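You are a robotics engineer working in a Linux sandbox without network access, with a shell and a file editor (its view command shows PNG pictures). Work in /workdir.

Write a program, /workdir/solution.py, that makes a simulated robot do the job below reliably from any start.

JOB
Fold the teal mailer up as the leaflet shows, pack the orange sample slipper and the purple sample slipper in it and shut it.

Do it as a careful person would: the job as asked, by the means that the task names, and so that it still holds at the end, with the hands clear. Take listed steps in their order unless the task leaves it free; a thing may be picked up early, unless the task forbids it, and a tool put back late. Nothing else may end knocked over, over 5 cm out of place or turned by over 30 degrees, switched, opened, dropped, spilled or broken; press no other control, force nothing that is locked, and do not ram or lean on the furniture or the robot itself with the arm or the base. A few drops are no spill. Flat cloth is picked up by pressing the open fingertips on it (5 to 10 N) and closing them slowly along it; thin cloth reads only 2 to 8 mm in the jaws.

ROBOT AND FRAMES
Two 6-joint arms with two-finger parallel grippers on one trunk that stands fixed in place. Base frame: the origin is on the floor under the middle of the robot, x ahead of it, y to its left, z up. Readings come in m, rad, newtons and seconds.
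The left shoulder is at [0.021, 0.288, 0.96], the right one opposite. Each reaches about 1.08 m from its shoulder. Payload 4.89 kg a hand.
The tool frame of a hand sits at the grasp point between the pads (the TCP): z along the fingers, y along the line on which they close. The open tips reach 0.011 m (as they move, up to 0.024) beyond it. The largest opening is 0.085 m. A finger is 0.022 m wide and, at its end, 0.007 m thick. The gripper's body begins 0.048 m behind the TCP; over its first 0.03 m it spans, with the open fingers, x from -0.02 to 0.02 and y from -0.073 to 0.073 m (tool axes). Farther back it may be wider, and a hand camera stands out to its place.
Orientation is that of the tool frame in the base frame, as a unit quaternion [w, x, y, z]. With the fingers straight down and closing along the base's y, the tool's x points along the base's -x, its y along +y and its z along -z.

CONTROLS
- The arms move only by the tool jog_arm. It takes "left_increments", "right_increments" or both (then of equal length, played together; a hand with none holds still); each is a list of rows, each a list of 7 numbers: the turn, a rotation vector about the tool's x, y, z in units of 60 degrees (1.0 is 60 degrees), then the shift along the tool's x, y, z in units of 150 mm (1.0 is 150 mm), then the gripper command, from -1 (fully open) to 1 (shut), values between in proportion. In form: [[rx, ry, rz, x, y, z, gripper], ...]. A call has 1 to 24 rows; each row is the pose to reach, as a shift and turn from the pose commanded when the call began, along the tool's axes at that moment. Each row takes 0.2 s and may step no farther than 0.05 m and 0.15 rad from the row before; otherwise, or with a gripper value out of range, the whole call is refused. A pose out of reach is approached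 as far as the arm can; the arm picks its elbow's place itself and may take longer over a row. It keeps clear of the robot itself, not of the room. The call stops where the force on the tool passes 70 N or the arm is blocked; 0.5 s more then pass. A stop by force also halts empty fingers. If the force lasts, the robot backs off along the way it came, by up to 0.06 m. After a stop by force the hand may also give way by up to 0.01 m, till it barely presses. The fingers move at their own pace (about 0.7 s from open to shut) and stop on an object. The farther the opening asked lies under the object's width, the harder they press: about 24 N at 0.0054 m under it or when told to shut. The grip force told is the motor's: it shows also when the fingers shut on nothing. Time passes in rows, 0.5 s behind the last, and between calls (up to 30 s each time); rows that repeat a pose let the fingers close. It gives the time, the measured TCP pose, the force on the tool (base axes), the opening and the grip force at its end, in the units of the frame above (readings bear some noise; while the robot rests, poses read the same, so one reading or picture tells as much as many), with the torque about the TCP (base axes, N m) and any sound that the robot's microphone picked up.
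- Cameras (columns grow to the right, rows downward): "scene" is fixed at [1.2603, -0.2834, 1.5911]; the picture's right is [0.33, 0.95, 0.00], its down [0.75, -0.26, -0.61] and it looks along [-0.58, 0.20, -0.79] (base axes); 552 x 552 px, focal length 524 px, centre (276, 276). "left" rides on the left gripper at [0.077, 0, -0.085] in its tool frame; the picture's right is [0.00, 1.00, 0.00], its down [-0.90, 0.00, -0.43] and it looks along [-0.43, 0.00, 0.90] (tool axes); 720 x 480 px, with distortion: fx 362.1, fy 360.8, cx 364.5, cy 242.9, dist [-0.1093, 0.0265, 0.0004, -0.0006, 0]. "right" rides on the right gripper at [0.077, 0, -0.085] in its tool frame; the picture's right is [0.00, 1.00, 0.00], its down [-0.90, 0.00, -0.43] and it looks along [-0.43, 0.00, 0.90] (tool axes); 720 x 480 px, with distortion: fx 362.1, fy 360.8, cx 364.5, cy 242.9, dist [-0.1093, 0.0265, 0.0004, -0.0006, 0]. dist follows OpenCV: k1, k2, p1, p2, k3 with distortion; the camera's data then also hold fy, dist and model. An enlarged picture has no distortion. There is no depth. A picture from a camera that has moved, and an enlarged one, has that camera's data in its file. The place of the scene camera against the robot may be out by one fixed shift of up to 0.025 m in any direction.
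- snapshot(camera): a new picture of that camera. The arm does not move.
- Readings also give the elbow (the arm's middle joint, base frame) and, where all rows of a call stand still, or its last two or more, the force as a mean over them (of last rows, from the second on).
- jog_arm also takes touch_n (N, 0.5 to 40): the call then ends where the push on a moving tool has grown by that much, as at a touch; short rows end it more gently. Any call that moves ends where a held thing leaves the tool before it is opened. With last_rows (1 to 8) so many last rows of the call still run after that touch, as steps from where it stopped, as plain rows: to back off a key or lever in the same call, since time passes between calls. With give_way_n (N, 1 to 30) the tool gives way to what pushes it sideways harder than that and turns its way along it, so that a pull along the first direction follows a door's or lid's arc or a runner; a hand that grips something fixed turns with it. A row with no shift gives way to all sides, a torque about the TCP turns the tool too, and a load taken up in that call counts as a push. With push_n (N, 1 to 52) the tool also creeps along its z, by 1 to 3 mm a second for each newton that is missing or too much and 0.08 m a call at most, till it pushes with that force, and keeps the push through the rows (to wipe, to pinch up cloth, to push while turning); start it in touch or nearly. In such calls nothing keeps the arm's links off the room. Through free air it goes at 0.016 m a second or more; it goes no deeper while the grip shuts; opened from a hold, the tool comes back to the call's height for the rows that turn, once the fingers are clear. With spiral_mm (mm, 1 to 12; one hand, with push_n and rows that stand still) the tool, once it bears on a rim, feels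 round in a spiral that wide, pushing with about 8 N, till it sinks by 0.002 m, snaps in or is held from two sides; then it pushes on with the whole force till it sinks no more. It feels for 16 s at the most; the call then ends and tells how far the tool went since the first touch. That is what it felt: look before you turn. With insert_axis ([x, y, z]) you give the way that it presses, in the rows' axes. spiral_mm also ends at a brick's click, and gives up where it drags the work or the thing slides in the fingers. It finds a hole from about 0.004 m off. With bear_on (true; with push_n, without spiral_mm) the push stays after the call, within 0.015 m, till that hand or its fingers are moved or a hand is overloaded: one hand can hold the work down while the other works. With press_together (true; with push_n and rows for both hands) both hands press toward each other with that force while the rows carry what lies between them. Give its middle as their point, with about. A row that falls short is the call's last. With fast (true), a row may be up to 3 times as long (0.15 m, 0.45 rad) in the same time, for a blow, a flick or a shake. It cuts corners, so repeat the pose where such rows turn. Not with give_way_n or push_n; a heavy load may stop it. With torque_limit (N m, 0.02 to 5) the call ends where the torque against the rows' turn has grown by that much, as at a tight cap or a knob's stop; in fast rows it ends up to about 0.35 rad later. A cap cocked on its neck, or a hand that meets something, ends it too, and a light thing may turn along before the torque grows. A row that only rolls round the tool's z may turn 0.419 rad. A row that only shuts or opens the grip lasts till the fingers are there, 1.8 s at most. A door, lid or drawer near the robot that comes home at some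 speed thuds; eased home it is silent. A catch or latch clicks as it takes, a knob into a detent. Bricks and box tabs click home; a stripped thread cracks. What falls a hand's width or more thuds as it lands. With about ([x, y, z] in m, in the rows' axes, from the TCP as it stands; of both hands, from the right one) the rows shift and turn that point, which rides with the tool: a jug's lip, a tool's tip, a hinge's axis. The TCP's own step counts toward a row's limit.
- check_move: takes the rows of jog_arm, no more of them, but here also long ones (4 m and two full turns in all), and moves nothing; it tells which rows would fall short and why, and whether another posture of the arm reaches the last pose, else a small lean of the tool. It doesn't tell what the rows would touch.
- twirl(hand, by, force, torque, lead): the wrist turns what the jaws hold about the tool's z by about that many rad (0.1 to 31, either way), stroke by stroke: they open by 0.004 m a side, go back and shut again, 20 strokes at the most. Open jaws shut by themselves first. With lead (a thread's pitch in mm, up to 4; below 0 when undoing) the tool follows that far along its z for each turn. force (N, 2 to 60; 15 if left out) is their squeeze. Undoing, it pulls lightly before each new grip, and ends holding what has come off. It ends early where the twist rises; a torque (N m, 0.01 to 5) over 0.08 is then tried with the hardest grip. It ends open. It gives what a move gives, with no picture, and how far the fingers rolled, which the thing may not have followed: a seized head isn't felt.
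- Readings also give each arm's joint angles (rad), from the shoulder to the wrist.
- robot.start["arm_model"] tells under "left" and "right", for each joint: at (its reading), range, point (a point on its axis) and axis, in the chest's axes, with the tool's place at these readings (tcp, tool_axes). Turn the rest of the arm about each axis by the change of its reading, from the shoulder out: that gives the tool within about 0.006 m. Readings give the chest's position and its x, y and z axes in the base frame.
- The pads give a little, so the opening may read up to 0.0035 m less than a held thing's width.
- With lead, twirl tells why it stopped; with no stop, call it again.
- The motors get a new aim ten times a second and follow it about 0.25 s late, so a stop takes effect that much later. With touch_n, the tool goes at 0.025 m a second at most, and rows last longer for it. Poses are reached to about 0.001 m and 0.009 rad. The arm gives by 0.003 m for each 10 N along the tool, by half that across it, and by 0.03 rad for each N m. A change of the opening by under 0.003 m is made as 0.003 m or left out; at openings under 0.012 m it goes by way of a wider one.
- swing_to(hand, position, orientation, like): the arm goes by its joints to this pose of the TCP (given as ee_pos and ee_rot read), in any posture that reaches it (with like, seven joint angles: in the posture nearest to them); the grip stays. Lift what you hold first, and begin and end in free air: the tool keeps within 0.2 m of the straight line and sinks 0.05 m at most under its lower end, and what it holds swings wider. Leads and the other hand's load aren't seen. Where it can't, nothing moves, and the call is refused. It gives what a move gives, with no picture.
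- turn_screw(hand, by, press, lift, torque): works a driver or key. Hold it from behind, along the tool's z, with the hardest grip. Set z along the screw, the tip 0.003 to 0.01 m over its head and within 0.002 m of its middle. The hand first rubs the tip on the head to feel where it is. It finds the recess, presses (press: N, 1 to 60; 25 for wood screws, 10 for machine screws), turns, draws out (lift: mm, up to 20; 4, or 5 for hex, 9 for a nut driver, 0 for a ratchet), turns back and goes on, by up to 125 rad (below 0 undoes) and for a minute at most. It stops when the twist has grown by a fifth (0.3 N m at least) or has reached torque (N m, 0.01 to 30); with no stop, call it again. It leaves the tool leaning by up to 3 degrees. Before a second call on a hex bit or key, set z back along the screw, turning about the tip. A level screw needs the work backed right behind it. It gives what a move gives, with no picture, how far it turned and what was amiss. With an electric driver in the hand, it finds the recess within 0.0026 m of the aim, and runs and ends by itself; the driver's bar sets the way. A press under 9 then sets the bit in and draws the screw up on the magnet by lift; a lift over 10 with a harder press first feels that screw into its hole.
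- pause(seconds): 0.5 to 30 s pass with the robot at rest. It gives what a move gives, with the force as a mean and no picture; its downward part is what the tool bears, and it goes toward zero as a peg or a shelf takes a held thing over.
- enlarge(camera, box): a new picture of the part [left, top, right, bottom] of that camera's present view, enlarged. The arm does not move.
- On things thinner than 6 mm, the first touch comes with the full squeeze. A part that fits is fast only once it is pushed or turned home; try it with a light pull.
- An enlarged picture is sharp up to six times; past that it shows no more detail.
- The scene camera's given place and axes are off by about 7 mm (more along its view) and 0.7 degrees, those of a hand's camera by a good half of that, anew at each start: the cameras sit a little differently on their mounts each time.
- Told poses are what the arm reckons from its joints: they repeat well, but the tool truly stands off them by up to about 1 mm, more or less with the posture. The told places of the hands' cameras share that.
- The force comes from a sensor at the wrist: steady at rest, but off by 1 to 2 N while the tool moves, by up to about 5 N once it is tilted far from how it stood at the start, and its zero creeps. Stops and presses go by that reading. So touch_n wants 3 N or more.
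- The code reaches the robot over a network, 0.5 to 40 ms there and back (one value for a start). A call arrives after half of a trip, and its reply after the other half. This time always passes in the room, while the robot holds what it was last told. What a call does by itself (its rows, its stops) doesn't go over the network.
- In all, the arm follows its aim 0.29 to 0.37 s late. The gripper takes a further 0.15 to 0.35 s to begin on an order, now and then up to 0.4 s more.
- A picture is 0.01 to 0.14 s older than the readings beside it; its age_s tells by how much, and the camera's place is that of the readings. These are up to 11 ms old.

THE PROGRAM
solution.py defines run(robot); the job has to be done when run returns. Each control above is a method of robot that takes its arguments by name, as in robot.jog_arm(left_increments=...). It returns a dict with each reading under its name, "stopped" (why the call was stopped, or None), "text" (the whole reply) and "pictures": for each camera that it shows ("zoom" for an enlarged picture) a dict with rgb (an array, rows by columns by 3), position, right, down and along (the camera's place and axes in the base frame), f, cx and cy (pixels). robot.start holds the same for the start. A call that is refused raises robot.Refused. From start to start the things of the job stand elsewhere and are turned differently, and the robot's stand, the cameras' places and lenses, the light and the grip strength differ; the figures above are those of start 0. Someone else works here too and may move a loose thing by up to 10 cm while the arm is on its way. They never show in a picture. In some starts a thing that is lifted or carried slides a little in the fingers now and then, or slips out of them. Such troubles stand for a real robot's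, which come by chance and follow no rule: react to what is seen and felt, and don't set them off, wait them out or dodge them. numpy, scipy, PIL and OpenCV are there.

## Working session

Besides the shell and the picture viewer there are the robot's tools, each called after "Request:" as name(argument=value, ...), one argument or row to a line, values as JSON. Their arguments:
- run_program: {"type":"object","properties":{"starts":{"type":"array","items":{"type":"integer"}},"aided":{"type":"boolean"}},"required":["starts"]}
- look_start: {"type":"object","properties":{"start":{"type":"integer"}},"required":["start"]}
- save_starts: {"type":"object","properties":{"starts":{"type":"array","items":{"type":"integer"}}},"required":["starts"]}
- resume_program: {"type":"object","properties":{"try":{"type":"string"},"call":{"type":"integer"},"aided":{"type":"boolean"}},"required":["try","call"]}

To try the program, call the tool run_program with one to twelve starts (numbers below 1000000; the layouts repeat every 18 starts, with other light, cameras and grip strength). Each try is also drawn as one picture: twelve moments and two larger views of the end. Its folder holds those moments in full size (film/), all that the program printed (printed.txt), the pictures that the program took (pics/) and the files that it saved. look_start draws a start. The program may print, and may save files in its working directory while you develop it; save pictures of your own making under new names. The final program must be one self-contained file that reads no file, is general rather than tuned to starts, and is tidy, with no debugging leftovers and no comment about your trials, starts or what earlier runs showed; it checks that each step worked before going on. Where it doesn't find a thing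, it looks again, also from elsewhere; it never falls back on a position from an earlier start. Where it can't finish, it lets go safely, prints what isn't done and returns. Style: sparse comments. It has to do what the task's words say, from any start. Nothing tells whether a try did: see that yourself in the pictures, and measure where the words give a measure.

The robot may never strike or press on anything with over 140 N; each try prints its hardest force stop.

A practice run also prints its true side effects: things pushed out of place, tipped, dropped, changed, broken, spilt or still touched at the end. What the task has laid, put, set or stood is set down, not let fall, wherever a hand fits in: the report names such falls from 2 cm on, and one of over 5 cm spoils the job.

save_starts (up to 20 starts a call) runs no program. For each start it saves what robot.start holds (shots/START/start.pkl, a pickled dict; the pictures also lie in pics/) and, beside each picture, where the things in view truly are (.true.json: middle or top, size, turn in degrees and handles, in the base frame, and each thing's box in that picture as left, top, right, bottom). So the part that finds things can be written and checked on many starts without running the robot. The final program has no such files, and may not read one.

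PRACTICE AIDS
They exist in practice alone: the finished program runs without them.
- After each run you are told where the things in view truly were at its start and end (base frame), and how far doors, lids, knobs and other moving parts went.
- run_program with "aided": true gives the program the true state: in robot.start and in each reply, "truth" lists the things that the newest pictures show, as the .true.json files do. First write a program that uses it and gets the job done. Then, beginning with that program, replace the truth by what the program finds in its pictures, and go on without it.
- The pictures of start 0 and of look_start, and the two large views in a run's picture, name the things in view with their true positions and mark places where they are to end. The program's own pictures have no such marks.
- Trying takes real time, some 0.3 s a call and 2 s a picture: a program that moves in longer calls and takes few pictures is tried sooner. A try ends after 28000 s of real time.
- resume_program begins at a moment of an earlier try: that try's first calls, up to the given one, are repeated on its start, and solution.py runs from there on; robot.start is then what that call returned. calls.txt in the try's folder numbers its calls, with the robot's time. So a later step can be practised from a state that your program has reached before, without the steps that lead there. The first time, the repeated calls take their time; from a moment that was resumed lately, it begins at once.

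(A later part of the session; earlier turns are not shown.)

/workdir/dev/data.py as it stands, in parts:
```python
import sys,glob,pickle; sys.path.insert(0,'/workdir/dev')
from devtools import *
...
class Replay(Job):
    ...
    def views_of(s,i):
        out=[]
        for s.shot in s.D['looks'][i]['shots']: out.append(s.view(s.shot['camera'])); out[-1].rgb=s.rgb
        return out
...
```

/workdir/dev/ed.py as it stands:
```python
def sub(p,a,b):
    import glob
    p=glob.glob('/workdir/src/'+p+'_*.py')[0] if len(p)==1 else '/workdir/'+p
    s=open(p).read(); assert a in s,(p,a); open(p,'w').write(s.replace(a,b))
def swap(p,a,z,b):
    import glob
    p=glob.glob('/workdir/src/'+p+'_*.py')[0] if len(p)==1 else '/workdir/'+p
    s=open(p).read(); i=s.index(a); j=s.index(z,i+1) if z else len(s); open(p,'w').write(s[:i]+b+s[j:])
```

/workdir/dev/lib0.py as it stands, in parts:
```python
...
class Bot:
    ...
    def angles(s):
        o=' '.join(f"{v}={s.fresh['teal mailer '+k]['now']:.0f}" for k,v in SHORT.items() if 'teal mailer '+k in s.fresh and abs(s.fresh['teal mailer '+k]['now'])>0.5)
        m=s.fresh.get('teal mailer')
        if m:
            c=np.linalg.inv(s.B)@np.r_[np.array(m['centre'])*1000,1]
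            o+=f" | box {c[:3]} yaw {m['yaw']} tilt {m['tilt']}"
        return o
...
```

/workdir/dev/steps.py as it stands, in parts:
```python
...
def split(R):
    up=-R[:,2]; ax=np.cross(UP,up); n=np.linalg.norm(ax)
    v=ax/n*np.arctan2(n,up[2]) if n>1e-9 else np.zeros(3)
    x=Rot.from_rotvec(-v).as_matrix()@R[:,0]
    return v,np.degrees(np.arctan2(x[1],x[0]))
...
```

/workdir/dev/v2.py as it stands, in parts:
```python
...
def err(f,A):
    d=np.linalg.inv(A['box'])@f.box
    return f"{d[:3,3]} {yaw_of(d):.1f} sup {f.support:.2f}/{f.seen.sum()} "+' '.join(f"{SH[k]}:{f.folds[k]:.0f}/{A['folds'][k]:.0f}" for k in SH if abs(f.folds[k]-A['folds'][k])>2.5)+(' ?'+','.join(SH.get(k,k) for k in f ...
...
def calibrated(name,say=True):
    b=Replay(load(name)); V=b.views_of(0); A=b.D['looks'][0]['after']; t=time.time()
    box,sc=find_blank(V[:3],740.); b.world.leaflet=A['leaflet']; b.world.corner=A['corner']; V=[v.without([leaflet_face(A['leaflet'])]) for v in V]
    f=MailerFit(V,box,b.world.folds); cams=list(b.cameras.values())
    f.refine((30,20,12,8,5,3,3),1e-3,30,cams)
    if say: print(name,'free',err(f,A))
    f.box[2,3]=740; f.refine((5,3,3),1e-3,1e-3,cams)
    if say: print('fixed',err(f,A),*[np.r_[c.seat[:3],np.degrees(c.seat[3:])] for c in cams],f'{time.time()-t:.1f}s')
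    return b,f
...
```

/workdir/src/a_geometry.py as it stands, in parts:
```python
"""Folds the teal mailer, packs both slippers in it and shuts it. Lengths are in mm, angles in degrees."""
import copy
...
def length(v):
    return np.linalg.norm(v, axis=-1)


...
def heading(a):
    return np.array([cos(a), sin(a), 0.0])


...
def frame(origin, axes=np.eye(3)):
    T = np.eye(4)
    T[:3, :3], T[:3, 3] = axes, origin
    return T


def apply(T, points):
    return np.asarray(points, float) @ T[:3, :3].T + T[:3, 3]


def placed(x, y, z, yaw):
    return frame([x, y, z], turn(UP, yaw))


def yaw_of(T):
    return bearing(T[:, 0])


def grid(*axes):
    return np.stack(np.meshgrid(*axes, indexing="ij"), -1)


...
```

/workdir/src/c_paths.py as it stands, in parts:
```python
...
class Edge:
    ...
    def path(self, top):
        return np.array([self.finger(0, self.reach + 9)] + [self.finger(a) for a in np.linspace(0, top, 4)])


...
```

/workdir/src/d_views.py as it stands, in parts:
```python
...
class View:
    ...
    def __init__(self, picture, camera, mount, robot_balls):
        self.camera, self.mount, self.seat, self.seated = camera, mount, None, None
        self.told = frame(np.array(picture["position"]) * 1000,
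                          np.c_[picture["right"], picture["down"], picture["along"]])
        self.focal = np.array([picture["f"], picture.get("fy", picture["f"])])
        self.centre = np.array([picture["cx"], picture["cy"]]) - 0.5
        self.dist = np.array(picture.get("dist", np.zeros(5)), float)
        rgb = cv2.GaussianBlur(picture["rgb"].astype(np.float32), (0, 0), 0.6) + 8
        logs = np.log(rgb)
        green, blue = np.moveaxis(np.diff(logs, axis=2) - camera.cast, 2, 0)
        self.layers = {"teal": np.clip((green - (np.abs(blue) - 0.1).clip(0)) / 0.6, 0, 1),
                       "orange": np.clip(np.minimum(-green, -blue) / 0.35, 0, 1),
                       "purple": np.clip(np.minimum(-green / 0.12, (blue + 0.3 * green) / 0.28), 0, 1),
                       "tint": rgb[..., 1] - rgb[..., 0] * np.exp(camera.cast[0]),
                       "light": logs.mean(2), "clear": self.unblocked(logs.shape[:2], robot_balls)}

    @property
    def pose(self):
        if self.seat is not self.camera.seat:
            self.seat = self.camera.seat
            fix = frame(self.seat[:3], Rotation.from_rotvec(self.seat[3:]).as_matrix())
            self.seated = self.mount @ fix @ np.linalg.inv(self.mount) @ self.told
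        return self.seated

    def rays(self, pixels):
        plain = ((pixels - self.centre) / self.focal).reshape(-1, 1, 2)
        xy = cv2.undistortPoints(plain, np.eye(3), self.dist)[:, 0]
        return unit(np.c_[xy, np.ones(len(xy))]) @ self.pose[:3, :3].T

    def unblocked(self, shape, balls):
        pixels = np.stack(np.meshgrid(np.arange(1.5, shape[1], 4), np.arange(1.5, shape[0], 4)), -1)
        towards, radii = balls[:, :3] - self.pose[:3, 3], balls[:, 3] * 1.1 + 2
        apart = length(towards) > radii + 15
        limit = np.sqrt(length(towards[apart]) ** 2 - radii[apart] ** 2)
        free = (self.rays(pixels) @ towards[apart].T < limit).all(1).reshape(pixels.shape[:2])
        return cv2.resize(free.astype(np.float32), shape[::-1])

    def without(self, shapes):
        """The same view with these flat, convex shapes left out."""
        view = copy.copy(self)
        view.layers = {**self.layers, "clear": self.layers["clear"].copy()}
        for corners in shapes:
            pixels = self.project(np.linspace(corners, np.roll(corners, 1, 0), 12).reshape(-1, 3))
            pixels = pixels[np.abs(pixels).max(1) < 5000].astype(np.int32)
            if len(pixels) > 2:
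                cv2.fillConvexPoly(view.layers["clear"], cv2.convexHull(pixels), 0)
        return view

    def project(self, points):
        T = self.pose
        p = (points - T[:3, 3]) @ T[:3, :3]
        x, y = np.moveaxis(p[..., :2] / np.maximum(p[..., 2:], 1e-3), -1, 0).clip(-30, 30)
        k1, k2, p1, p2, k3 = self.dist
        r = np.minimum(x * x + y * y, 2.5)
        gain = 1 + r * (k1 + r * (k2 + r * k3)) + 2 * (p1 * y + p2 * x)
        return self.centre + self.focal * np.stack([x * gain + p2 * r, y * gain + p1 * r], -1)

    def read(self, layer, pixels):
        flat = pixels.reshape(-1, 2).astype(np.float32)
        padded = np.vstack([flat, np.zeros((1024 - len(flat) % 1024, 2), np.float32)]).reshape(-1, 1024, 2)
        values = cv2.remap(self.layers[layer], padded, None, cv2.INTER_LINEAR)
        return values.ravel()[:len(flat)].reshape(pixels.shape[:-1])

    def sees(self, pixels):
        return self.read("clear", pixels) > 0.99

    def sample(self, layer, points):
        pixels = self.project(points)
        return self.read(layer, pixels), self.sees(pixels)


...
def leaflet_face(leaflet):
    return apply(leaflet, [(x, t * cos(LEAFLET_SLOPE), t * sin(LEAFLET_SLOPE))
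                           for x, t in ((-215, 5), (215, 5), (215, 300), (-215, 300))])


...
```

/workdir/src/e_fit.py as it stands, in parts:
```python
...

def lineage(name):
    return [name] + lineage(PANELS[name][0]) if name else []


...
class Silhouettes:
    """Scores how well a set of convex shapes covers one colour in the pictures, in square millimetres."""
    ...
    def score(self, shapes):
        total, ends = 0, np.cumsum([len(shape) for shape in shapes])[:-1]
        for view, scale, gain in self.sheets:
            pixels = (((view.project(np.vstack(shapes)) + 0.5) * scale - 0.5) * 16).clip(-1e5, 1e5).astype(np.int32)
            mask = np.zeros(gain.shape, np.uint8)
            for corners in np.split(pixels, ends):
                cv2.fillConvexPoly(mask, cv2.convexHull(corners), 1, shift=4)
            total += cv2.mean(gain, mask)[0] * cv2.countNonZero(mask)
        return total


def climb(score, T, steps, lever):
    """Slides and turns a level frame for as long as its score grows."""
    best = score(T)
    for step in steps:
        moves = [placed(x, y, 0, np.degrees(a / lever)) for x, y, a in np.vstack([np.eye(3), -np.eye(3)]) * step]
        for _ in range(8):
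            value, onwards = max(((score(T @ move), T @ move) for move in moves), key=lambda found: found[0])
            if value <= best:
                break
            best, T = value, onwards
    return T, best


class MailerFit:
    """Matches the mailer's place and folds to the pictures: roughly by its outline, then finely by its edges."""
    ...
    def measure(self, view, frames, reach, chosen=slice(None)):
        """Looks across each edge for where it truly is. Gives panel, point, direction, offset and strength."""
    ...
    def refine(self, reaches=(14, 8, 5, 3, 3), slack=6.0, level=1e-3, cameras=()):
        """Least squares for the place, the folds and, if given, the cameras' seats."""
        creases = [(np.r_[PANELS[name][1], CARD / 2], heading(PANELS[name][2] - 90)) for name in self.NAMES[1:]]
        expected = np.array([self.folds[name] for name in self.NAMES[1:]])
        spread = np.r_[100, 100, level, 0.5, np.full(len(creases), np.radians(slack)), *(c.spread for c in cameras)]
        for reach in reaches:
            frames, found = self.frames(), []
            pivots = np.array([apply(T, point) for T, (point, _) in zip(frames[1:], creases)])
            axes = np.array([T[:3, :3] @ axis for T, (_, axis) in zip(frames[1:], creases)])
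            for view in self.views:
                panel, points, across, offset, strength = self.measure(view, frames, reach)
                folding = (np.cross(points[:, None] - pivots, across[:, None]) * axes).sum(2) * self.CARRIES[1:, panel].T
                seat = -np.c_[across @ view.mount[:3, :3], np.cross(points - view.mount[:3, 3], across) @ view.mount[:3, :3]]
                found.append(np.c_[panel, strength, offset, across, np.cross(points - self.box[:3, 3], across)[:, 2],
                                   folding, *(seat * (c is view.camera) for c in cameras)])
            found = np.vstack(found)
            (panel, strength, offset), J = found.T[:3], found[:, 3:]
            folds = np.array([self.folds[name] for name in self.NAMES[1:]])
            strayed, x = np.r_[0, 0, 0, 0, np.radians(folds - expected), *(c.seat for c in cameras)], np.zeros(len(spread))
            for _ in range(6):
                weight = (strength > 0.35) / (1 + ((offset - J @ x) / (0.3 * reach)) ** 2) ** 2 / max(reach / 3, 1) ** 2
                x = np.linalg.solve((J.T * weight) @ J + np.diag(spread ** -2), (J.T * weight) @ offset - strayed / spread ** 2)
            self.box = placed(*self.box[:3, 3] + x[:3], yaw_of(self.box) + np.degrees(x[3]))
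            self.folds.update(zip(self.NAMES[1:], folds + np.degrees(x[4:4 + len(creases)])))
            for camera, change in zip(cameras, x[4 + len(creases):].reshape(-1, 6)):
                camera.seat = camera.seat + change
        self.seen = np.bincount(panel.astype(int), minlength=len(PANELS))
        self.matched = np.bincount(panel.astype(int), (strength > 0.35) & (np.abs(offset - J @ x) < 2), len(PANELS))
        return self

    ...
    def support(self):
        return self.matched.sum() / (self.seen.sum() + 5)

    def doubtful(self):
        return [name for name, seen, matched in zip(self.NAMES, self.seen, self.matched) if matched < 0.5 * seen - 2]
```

View /workdir/pics/t.png

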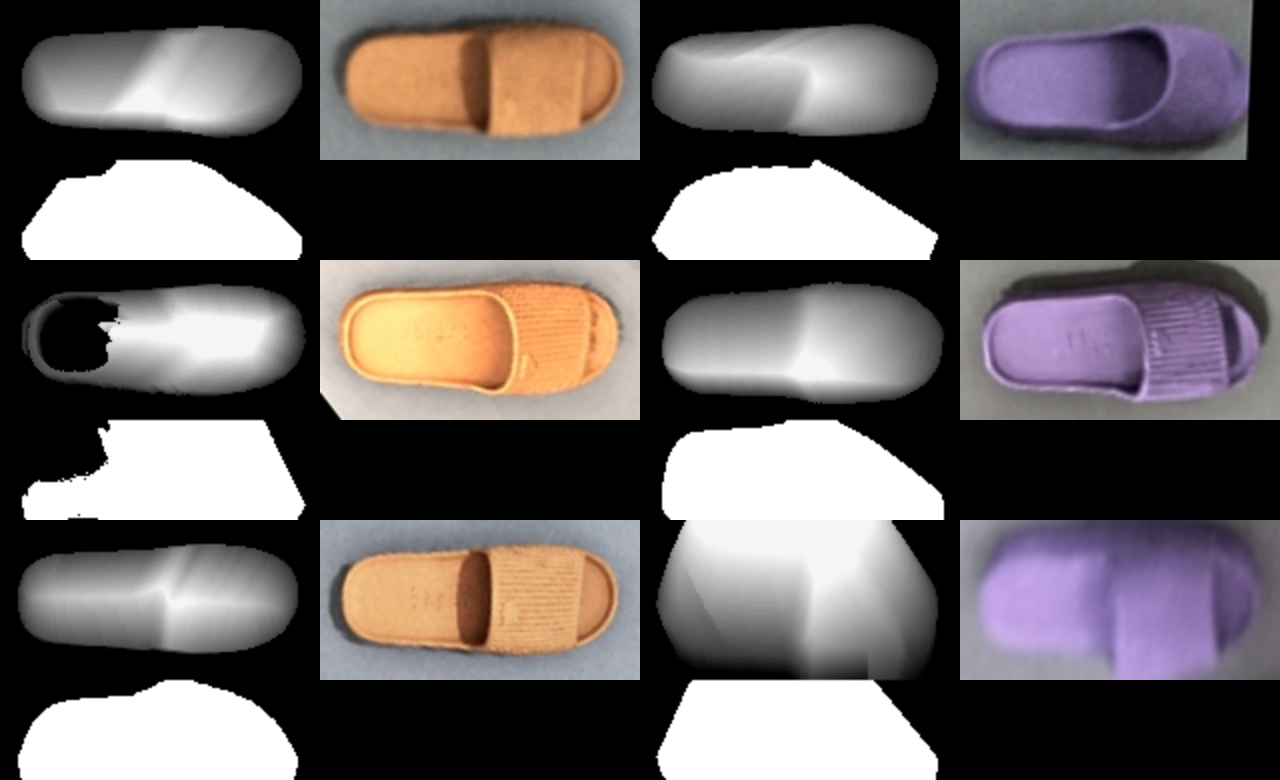

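```bash
cd /workdir && cat > /tmp/a.py <<'E'
import sys; sys.path.insert(0,'/workdir/dev')
from ed import *
sub('d','np.minimum(-green, -blue) / 0.35','np.minimum((rgb[..., 0] > 250) - green, -blue) / 0.35')
swap('e','            pixels = (((view.project','def climb','''            pixels = (view.project(np.vstack(shapes)) + 0.5) * scale - 0.5
            low, high = np.clip([pixels.min(0), pixels.max(0) + 2], 0, gain.shape[::-1]).astype(int)
            part = gain[low[1]:high[1], low[0]:high[0]]
            if part.size:
                mask = np.zeros(part.shape, np.uint8)
                for corners in np.split(((pixels - low) * 16).clip(-1e5, 1e5).astype(np.int32), ends):
                    cv2.fillConvexPoly(mask, cv2.convexHull(corners), 1, shift=4)
                total += float((part * mask).sum())
        return total


''')
sub('e','''def climb(score, T, steps, lever):
    """Slides and turns a level frame for as long as its score grows."""
    best = score(T)
    for step in steps:
        moves = [placed(x, y, 0, np.degrees(a / lever)) for x, y, a in np.vstack([np.eye(3), -np.eye(3)]) * step]''','''def climb(score, T, steps, lever, aloft=False):
    """Shifts and turns a level frame for as long as its score grows."""
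    best, ways = score(T), np.eye(4)[:3 + aloft]
    for step in steps:
        moves = [placed(x, y, z, np.degrees(a / lever)) for x, y, a, z in np.vstack([ways, -ways]) * step]''')
sub('e','np.full(len(creases), np.radians(slack)), *(c.spread for c in cameras)]','''np.where(np.isin(self.NAMES[1:], self.loose()), np.radians(slack), 1e-5),
                       *(c.spread for c in cameras)]''')
swap('e','    def doubtful',None,'''    @property
    def sound(self):
        loose = np.isin(self.NAMES, self.loose())
        return self.support > 0.75 and (self.matched >= 0.5 * self.seen - 2)[loose].all()

    def loose(self):
        """The creases that are not locked away inside a finished side."""
        locked = [f"{h} {part}" for h in HANDS if min(self.folds[h + " wall"], self.folds[h + " inner"]) > 80
                  for part in ("front ear", "back ear", "strip", "inner")]
        return [name for name in self.NAMES[1:] if name not in locked]

    def scan(self, name, outlines):
        """Tries one crease at all its angles."""
        chosen, last = self.CARRIES[self.NAMES.index(name)][self.PANEL], self.folds[name]

        def score(angle):
            self.folds[name] = angle
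            frames = self.frames()
            hits = np.concatenate([self.measure(view, frames, 4, chosen)[4] > 0.35 for view in self.views])
            return outlines.score(self.shapes()) + EDGE_WORTH * (2 * hits - 1).sum() - abs(angle - last)

        self.folds[name] = max([last, *range(-75 if "ear" in name else 0, 101, 5)], key=score)

    def recover(self, outlines):
        """Finds a mailer that has been moved or is not folded as expected. Gives the match's worth."""
        def score(box):
            return outlines.score([apply(box @ inverse, shape) for shape in shapes])

        for shifts, steps in ((np.arange(-120, 121, 40), (24, 12, 6, 3)), ([0], (6, 3))):
            shapes, inverse = self.shapes(), np.linalg.inv(self.box)
            starts = [self.box @ frame(shift) for shift in grid(shifts, shifts, [0]).reshape(-1, 3)]
            kept, before = self.box, self.refine((4, 3)).support
            self.box = climb(score, max(starts, key=score), steps, 150)[0]
            if self.refine().support < before:
                self.box = kept
            if self.sound:
                break
            for name in self.loose():
                self.scan(name, outlines)
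            if self.refine().sound:
                break
        return outlines.score(self.shapes()) + EDGE_WORTH * (2 * self.matched - self.seen).sum()


def track_mailer(views, guesses):
    """The best match that starts from one of these places and folds; the first is the likeliest."""
    fit = MailerFit(views, *guesses[0]).refine()
    if fit.sound:
        return fit
    gains = [(view.layers["teal"] - 0.5) * (view.layers["orange"] + view.layers["purple"] < 0.5) for view in views]
    outlines, best = Silhouettes(views, gains, fit.box[:3, 3], 2), (-np.inf, None)
    for _, folds in guesses:
        for box in [box for i, (box, _) in enumerate(guesses) if not i or np.abs(box - guesses[0][0]).max() > 0.2]:
            fit = MailerFit(views, box, folds)
            best = max(best, (fit.recover(outlines), fit), key=lambda found: found[0])
    return best[1]


class SlipperFit:
    """Matches a slipper's outline to the patches of its colour. What is teal may hide it."""

    RIM = ((-69, 5), (-65, 14), (-55, 21), (-40, 23), (28, 27), (50, 24), (60, 19), (66, 12), (69, 3))
    SOLE = np.array([(k * x, k * y * side, z) for x, y in RIM for side in (-1, 1) for k, z in ((0.96, 1), (1, 14))])
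    STRAP = np.array([(x, half * cos(a), 14 + rise * sin(a)) for x, half, rise in ((-8, 24, 0), (8, 26, 27), (54, 22, 10))
                      for a in range(0, 181, 20)])

    def __init__(self, views, name, near):
        self.views, self.name = views, name
        colour, open_ = [view.layers[name] for view in views], [1 - view.layers["teal"] * 0.9 for view in views]
        self.colour, self.area, self.gain = (Silhouettes(views, gains, near, 1) for gains in (
            colour, open_, [c - o / 2 for c, o in zip(colour, open_)]))

    def shapes(self, T, margin=0):
        return [apply(T, shape * (1 + margin / np.r_[SLIPPER_HALF, 41])) for shape in (self.SOLE, self.STRAP)]

    def score(self, T):
        return self.gain.score(self.shapes(T))

    def shown(self, T):
        return self.area.score(self.shapes(T)) > 4000

    def overlap(self, T):
        inside, around = (self.colour.score(self.shapes(T, margin)) for margin in (0, 18))
        return inside / (self.area.score(self.shapes(T)) + around - inside + 800)

    def settle(self, T, aloft=False):
        return climb(self.score, T, (4, 2, 1), 50, aloft)[0]

    def patches(self, level):
        found = []
        for view in self.views:
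            mask = view.layers[self.name] * view.layers["clear"] > 0.6
            _, _, sizes, middles = cv2.connectedComponentsWithStats(mask.astype(np.uint8))
            for size, ray in zip(sizes[1:, 4], view.rays(middles)[1:]):
                far = (level + 18 - view.pose[2, 3]) / min(ray[2], -0.1)
                point = view.pose[:3, 3] + far * ray
                if 900 < size * (far / view.focal[0]) ** 2 < 25000 and all(length(point - p) > 25 for p in found):
                    found.append(point)
        return found

    def best(self, places):
        """The best pose near one of these places, whichever way the toe points."""
        found = []
        for place in places:
            T = max((placed(*place, yaw) for yaw in range(0, 360, 20)), key=self.score)
            T = climb(self.score, T, (16, 8), 50)[0]
            if self.overlap(T) > 0.35:
                found.append(max((self.settle(T @ placed(0, 0, 0, yaw)) for yaw in (0, 180)), key=self.score))
        return max(found, key=self.overlap, default=None)
''')
sub('e','def lineage(name)','EDGE_WORTH = 15\n\n\ndef lineage(name)')
E
python3 /tmp/a.py
cat > dev/v3.py <<'E'
from v2 import *
rg=np.random.default_rng(0)
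for name in sys.argv[2:]:
    b,f=calibrated(name,False); L=b.D['looks']; up=frame(UP*.5)
    for i,l in enumerate(L):
        V=[v.without([leaflet_face(b.world.leaflet)]) for v in b.views_of(i)]; t=time.time()
        if sys.argv[1]=='s':
            o=''
            for c in SLIPPERS:
                T0=l['after']['slippers'][c]; s=SlipperFit(V,c,T0[:3,3]); P=[np.r_[p[:2],T0[2,3]] for p in s.patches(740) if b.world.support(p)>-30 and length(p[:2])<1300]; T=s.best(P)
                o+=f' {c} shown {int(s.shown(T0))} n{len(P)}'
                if T is not None: d=np.linalg.inv(T0)@T; o+=f' {d[:2,3]} {yaw_of(d):.0f} iou {s.overlap(T):.2f}'
            print(i,o,f'{time.time()-t:.1f}s')
        elif 0<i<len(L)-1:
            if sys.argv[1]=='f': G=[(up@L[i+1]['before']['box'],L[i+1]['before']['folds']),(up@L[i-1]['after']['box'],L[i-1]['after']['folds'])]
            else: G=[(up@l['before']['box']@placed(*100*heading(rg.uniform(0,360)),rg.uniform(-30,30)),l['before']['folds'])]
            f=track_mailer(V,G); print(i,f.sound,err(f,l['after']),f'{time.time()-t:.1f}s')
E
sed -i "s/+(' ?'+.*$//" dev/v2.py; export OMP_NUM_THREADS=1; (python3 dev/v3.py f 049_start7 > /tmp/o1 2>&1; python3 dev/v3.py m 049_start15 >> /tmp/o1 2>&1) & python3 dev/v3.py s 049_start7 049_start15 049_start1; wait; cat /tmp/o1
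```

```text
0  orange shown 1 n6 [-0.5  0.3] -0 iou 0.92 purple shown 1 n2 [-0.9  0.2] 0 iou 0.90 1.0s
1  orange shown 0 n3 [-1.   3.9] -12 iou 0.76 purple shown 1 n1 [-0.9  0.5] 0 iou 0.87 0.2s
2  orange shown 1 n3 [ 0.2 -1.1] -3 iou 0.84 purple shown 1 n1 [-0.6  1.2] 0 iou 0.87 0.2s
3  orange shown 1 n2 [-0.6 -1. ] -3 iou 0.82 purple shown 1 n1 [-0.6  1.2] 0 iou 0.88 0.1s
4  orange shown 1 n2 [-0.2 -0.3] -1 iou 0.89 purple shown 1 n1 [-0.4 -0.5] 1 iou 0.84 0.1s
5  orange shown 1 n2 [-0.7 -0.2] -1 iou 0.89 purple shown 1 n1 [ 0.8 -0.9] 0 iou 0.80 0.1s
6  orange shown 1 n2 [-0.1 -0.3] -1 iou 0.80 purple shown 1 n1 [-0.3 -0.9] 1 iou 0.84 0.1s
7  orange shown 1 n2 [ 0.  -0.3] -1 iou 0.87 purple shown 1 n1 [-0.8 -1.6] 1 iou 0.84 0.1s
8  orange shown 1 n2 [ 0.1 -0.4] -1 iou 0.88 purple shown 1 n1 [ 1.3 -1.1] 0 iou 0.84 0.1s
9  orange shown 1 n2 [ 0.1 -0.3] -1 iou 0.80 purple shown 1 n1 [-0.5 -1. ] 1 iou 0.84 0.1s
10  orange shown 1 n2 [-0.3 -0.6] -1 iou 0.80 purple shown 1 n1 [-0.4 -1. ] 1 iou 0.84 0.1s
11  orange shown 1 n3 [-0.4 -0.8] -1 iou 0.80 purple shown 1 n1 [-0.8 -0.5] 1 iou 0.84 0.2s
12  orange shown 1 n3 [-0.3 -0.9] -1 iou 0.80 purple shown 1 n1 [-0.9 -1.3] 0 iou 0.84 0.2s
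13  orange shown 1 n3 [-0.7 -1.1] -1 iou 0.80 purple shown 1 n1 [-1. -0.] -0 iou 0.82 0.2s
14  orange shown 1 n3 [-0.9 -0.9] -1 iou 0.80 purple shown 1 n1 [-0.6  2.5] -1 iou 0.78 0.2s
15  orange shown 1 n2 [-2.5 -1.4] 1 iou 0.70 purple shown 1 n1 [-1.3  0.6] -0 iou 0.80 0.1s
16  orange shown 1 n2 [-1.9 -0.1] -1 iou 0.69 purple shown 1 n1 [-1.6  0.1] 1 iou 0.79 0.1s
17  orange shown 1 n2 [-1.4  0.1] -1 iou 0.70 purple shown 1 n1 [-0.6  1.8] -0 iou 0.79 0.2s
18  orange shown 1 n1 [ 654.7 -523.2] -104 iou 0.40 purple shown 1 n0 0.0s
0  orange shown 1 n3 [ 0.1 -0.3] -1 iou 0.90 purple shown 1 n4 [-2.7  0. ] 1 iou 0.89 0.9s
1  orange shown 1 n1 [-1.4  0.8] -1 iou 0.88 purple shown 1 n2 [-2.8  0.1] 1 iou 0.84 0.1s
2  orange shown 1 n1 [-1.9  1.6] -1 iou 0.88 purple shown 1 n1 [-3.4 -0.6] 1 iou 0.83 0.1s
3  orange shown 1 n1 [-2.1  2. ] -1 iou 0.88 purple shown 1 n1 [-2.7 -0.5] -1 iou 0.83 0.1s
4  orange shown 1 n2 [-1.3  1.3] -1 iou 0.86 purple shown 1 n1 [-2.3  0.3] 1 iou 0.82 0.1s
5  orange shown 1 n2 [-2.3  1.4] -1 iou 0.86 purple shown 1 n1 [-2.5  0.1] 1 iou 0.82 0.1s
6  orange shown 1 n3 [-0.8  1.1] -1 iou 0.84 purple shown 1 n1 [-3.3  0.1] 1 iou 0.83 0.2s
7  orange shown 1 n3 [-1.4  0.8] -1 iou 0.82 purple shown 1 n1 [-2.8  0. ] 1 iou 0.83 0.2s
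8  orange shown 1 n3 [-2.   1.1] -1 iou 0.82 purple shown 1 n1 [-4.   0.4] -1 iou 0.83 0.1s
9  orange shown 1 n3 [-1.8  0.9] -1 iou 0.84 purple shown 1 n1 [-3.  -0.3] 1 iou 0.82 0.2s
10  orange shown 1 n2 [-1.4  1.8] -1 iou 0.83 purple shown 1 n1 [-3.  0.] 1 iou 0.82 0.1s
11  orange shown 1 n2 [-1.2  1.9] -1 iou 0.83 purple shown 1 n1 [-3.   0.3] 2 iou 0.83 0.1s
12  orange shown 1 n2 [-1.3  1.8] -1 iou 0.83 purple shown 1 n1 [-3.3 -0.6] 1 iou 0.85 0.1s
13  orange shown 1 n2 [-1.2  1.9] -1 iou 0.83 purple shown 1 n1 [-0.3  1. ] -1 iou 0.82 0.1s
14  orange shown 1 n2 [-0.3 -0.8] 0 iou 0.80 purple shown 1 n1 [-1.1 -0.1] 2 iou 0.83 0.1s
15  orange shown 1 n2 [-0.8 -0.3] 0 iou 0.79 purple shown 1 n1 [-1.5  1.1] -0 iou 0.83 0.1s
16  orange shown 1 n2 [-0.5 -1.2] -1 iou 0.79 purple shown 1 n1 [-0.1  0.3] 0 iou 0.82 0.1s
17  orange shown 1 n1 [-668.8  536.1] 87 iou 0.39 purple shown 1 n0 0.0s
0  orange shown 1 n3 [-1.3 -0.9] -0 iou 0.86 purple shown 1 n3 [-1.9  0.9] 0 iou 0.85 0.8s
1  orange shown 1 n1 [ 1.9 -0.3] -2 iou 0.85 purple shown 1 n1 [-1.4  1. ] -1 iou 0.84 0.1s
2  orange shown 1 n1 [ 1.3 -0.2] 0 iou 0.79 purple shown 1 n1 [-0.8  2.3] 1 iou 0.77 0.1s
3  orange shown 1 n1 [ 2.4 -0.1] -1 iou 0.81 purple shown 1 n1 [-1.   1.1] -1 iou 0.77 0.1s
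1 True [0.1 0.5 0.5] -0.1 sup 0.99/618  0.7s
2 True [0.5 0.8 0.5] 0.3 sup 0.98/635  5.8s
3 True [-0.1  0.3  0.5] 0.1 sup 0.98/755  14.2s
4 True [-0.5  0.2  0.5] 0.1 sup 0.97/788 lW:3/0 14.2s
5 True [-0.7  0.3  0.5] 0.1 sup 0.98/765  5.6s
6 True [-0.4 -0.2  0.5] -0.0 sup 0.92/757  11.4s
7 True [-0.7 -0.3  0.5] 0.0 sup 0.98/748 lT:3/0 11.6s
8 True [-0.9 -0.2  0.5] -0.1 sup 0.97/732  0.1s
9 True [-0.7 -0.5  0.5] -0.2 sup 0.93/697  0.1s
10 True [-0.7 -0.3  0.5] -0.2 sup 0.92/704  10.5s
11 True [-0.2 -0.3  0.5] -0.2 sup 0.94/709  17.8s
12 True [-0.2  0.3  0.5] -0.1 sup 0.94/690  0.1s
13 True [-0.1  0.6  0.5] -0.0 sup 0.93/691  0.1s
14 True [-0.1  0.6  0.5] -0.1 sup 0.93/685  0.1s
15 True [-0.3  0.3  0.5] 0.0 sup 0.90/687  2.9s
16 True [0.6 0.7 0.5] 0.1 sup 0.90/718  5.4s
17 True [-0.1  0.5  0.5] -0.1 sup 0.90/712  7.2s
1 True [-1.3  0.1  0.5] -0.2 sup 0.98/625  0.3s
2 True [-1.4  0.6  0.5] 0.1 sup 0.99/624  0.3s
3 True [-1.1  0.8  0.5] -0.0 sup 0.98/789  0.3s
4 True [ 0.1 -1.   0.5] 0.1 sup 0.97/777  0.3s
5 True [ 0.1 -0.6  0.5] 0.3 sup 0.93/662 rW:5/1 0.3s
6 True [-0.1 -1.1  0.5] 0.2 sup 0.93/745  0.3s
7 True [-0.  -0.7  0.5] -0.0 sup 0.91/749  0.3s
8 True [-0.5 -1.   0.5] 0.1 sup 0.87/735  0.3s
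9 True [-0.1 -1.   0.5] 0.2 sup 0.88/739  0.3s
10 True [ 0.8 -1.4  0.5] 0.3 sup 0.90/695  0.3s
11 True [-0.2  0.3  0.5] -0.1 sup 0.92/681 rT:90/84 rI:90/95 0.3s
12 True [-0.3 -0.   0.5] -0.1 sup 0.92/674  0.3s
13 True [-0.2 -0.2  0.5] -0.3 sup 0.93/677  0.3s
14 True [-0.3  0.1  0.5] -0.1 sup 0.90/676  0.3s
15 True [0.6 0.2 0.5] -0.3 sup 0.90/723 rW:-3/1 0.3s
16 True [0.5 0.3 0.5] -0.4 sup 0.91/753 Lid:-4/-2 0.3s
```

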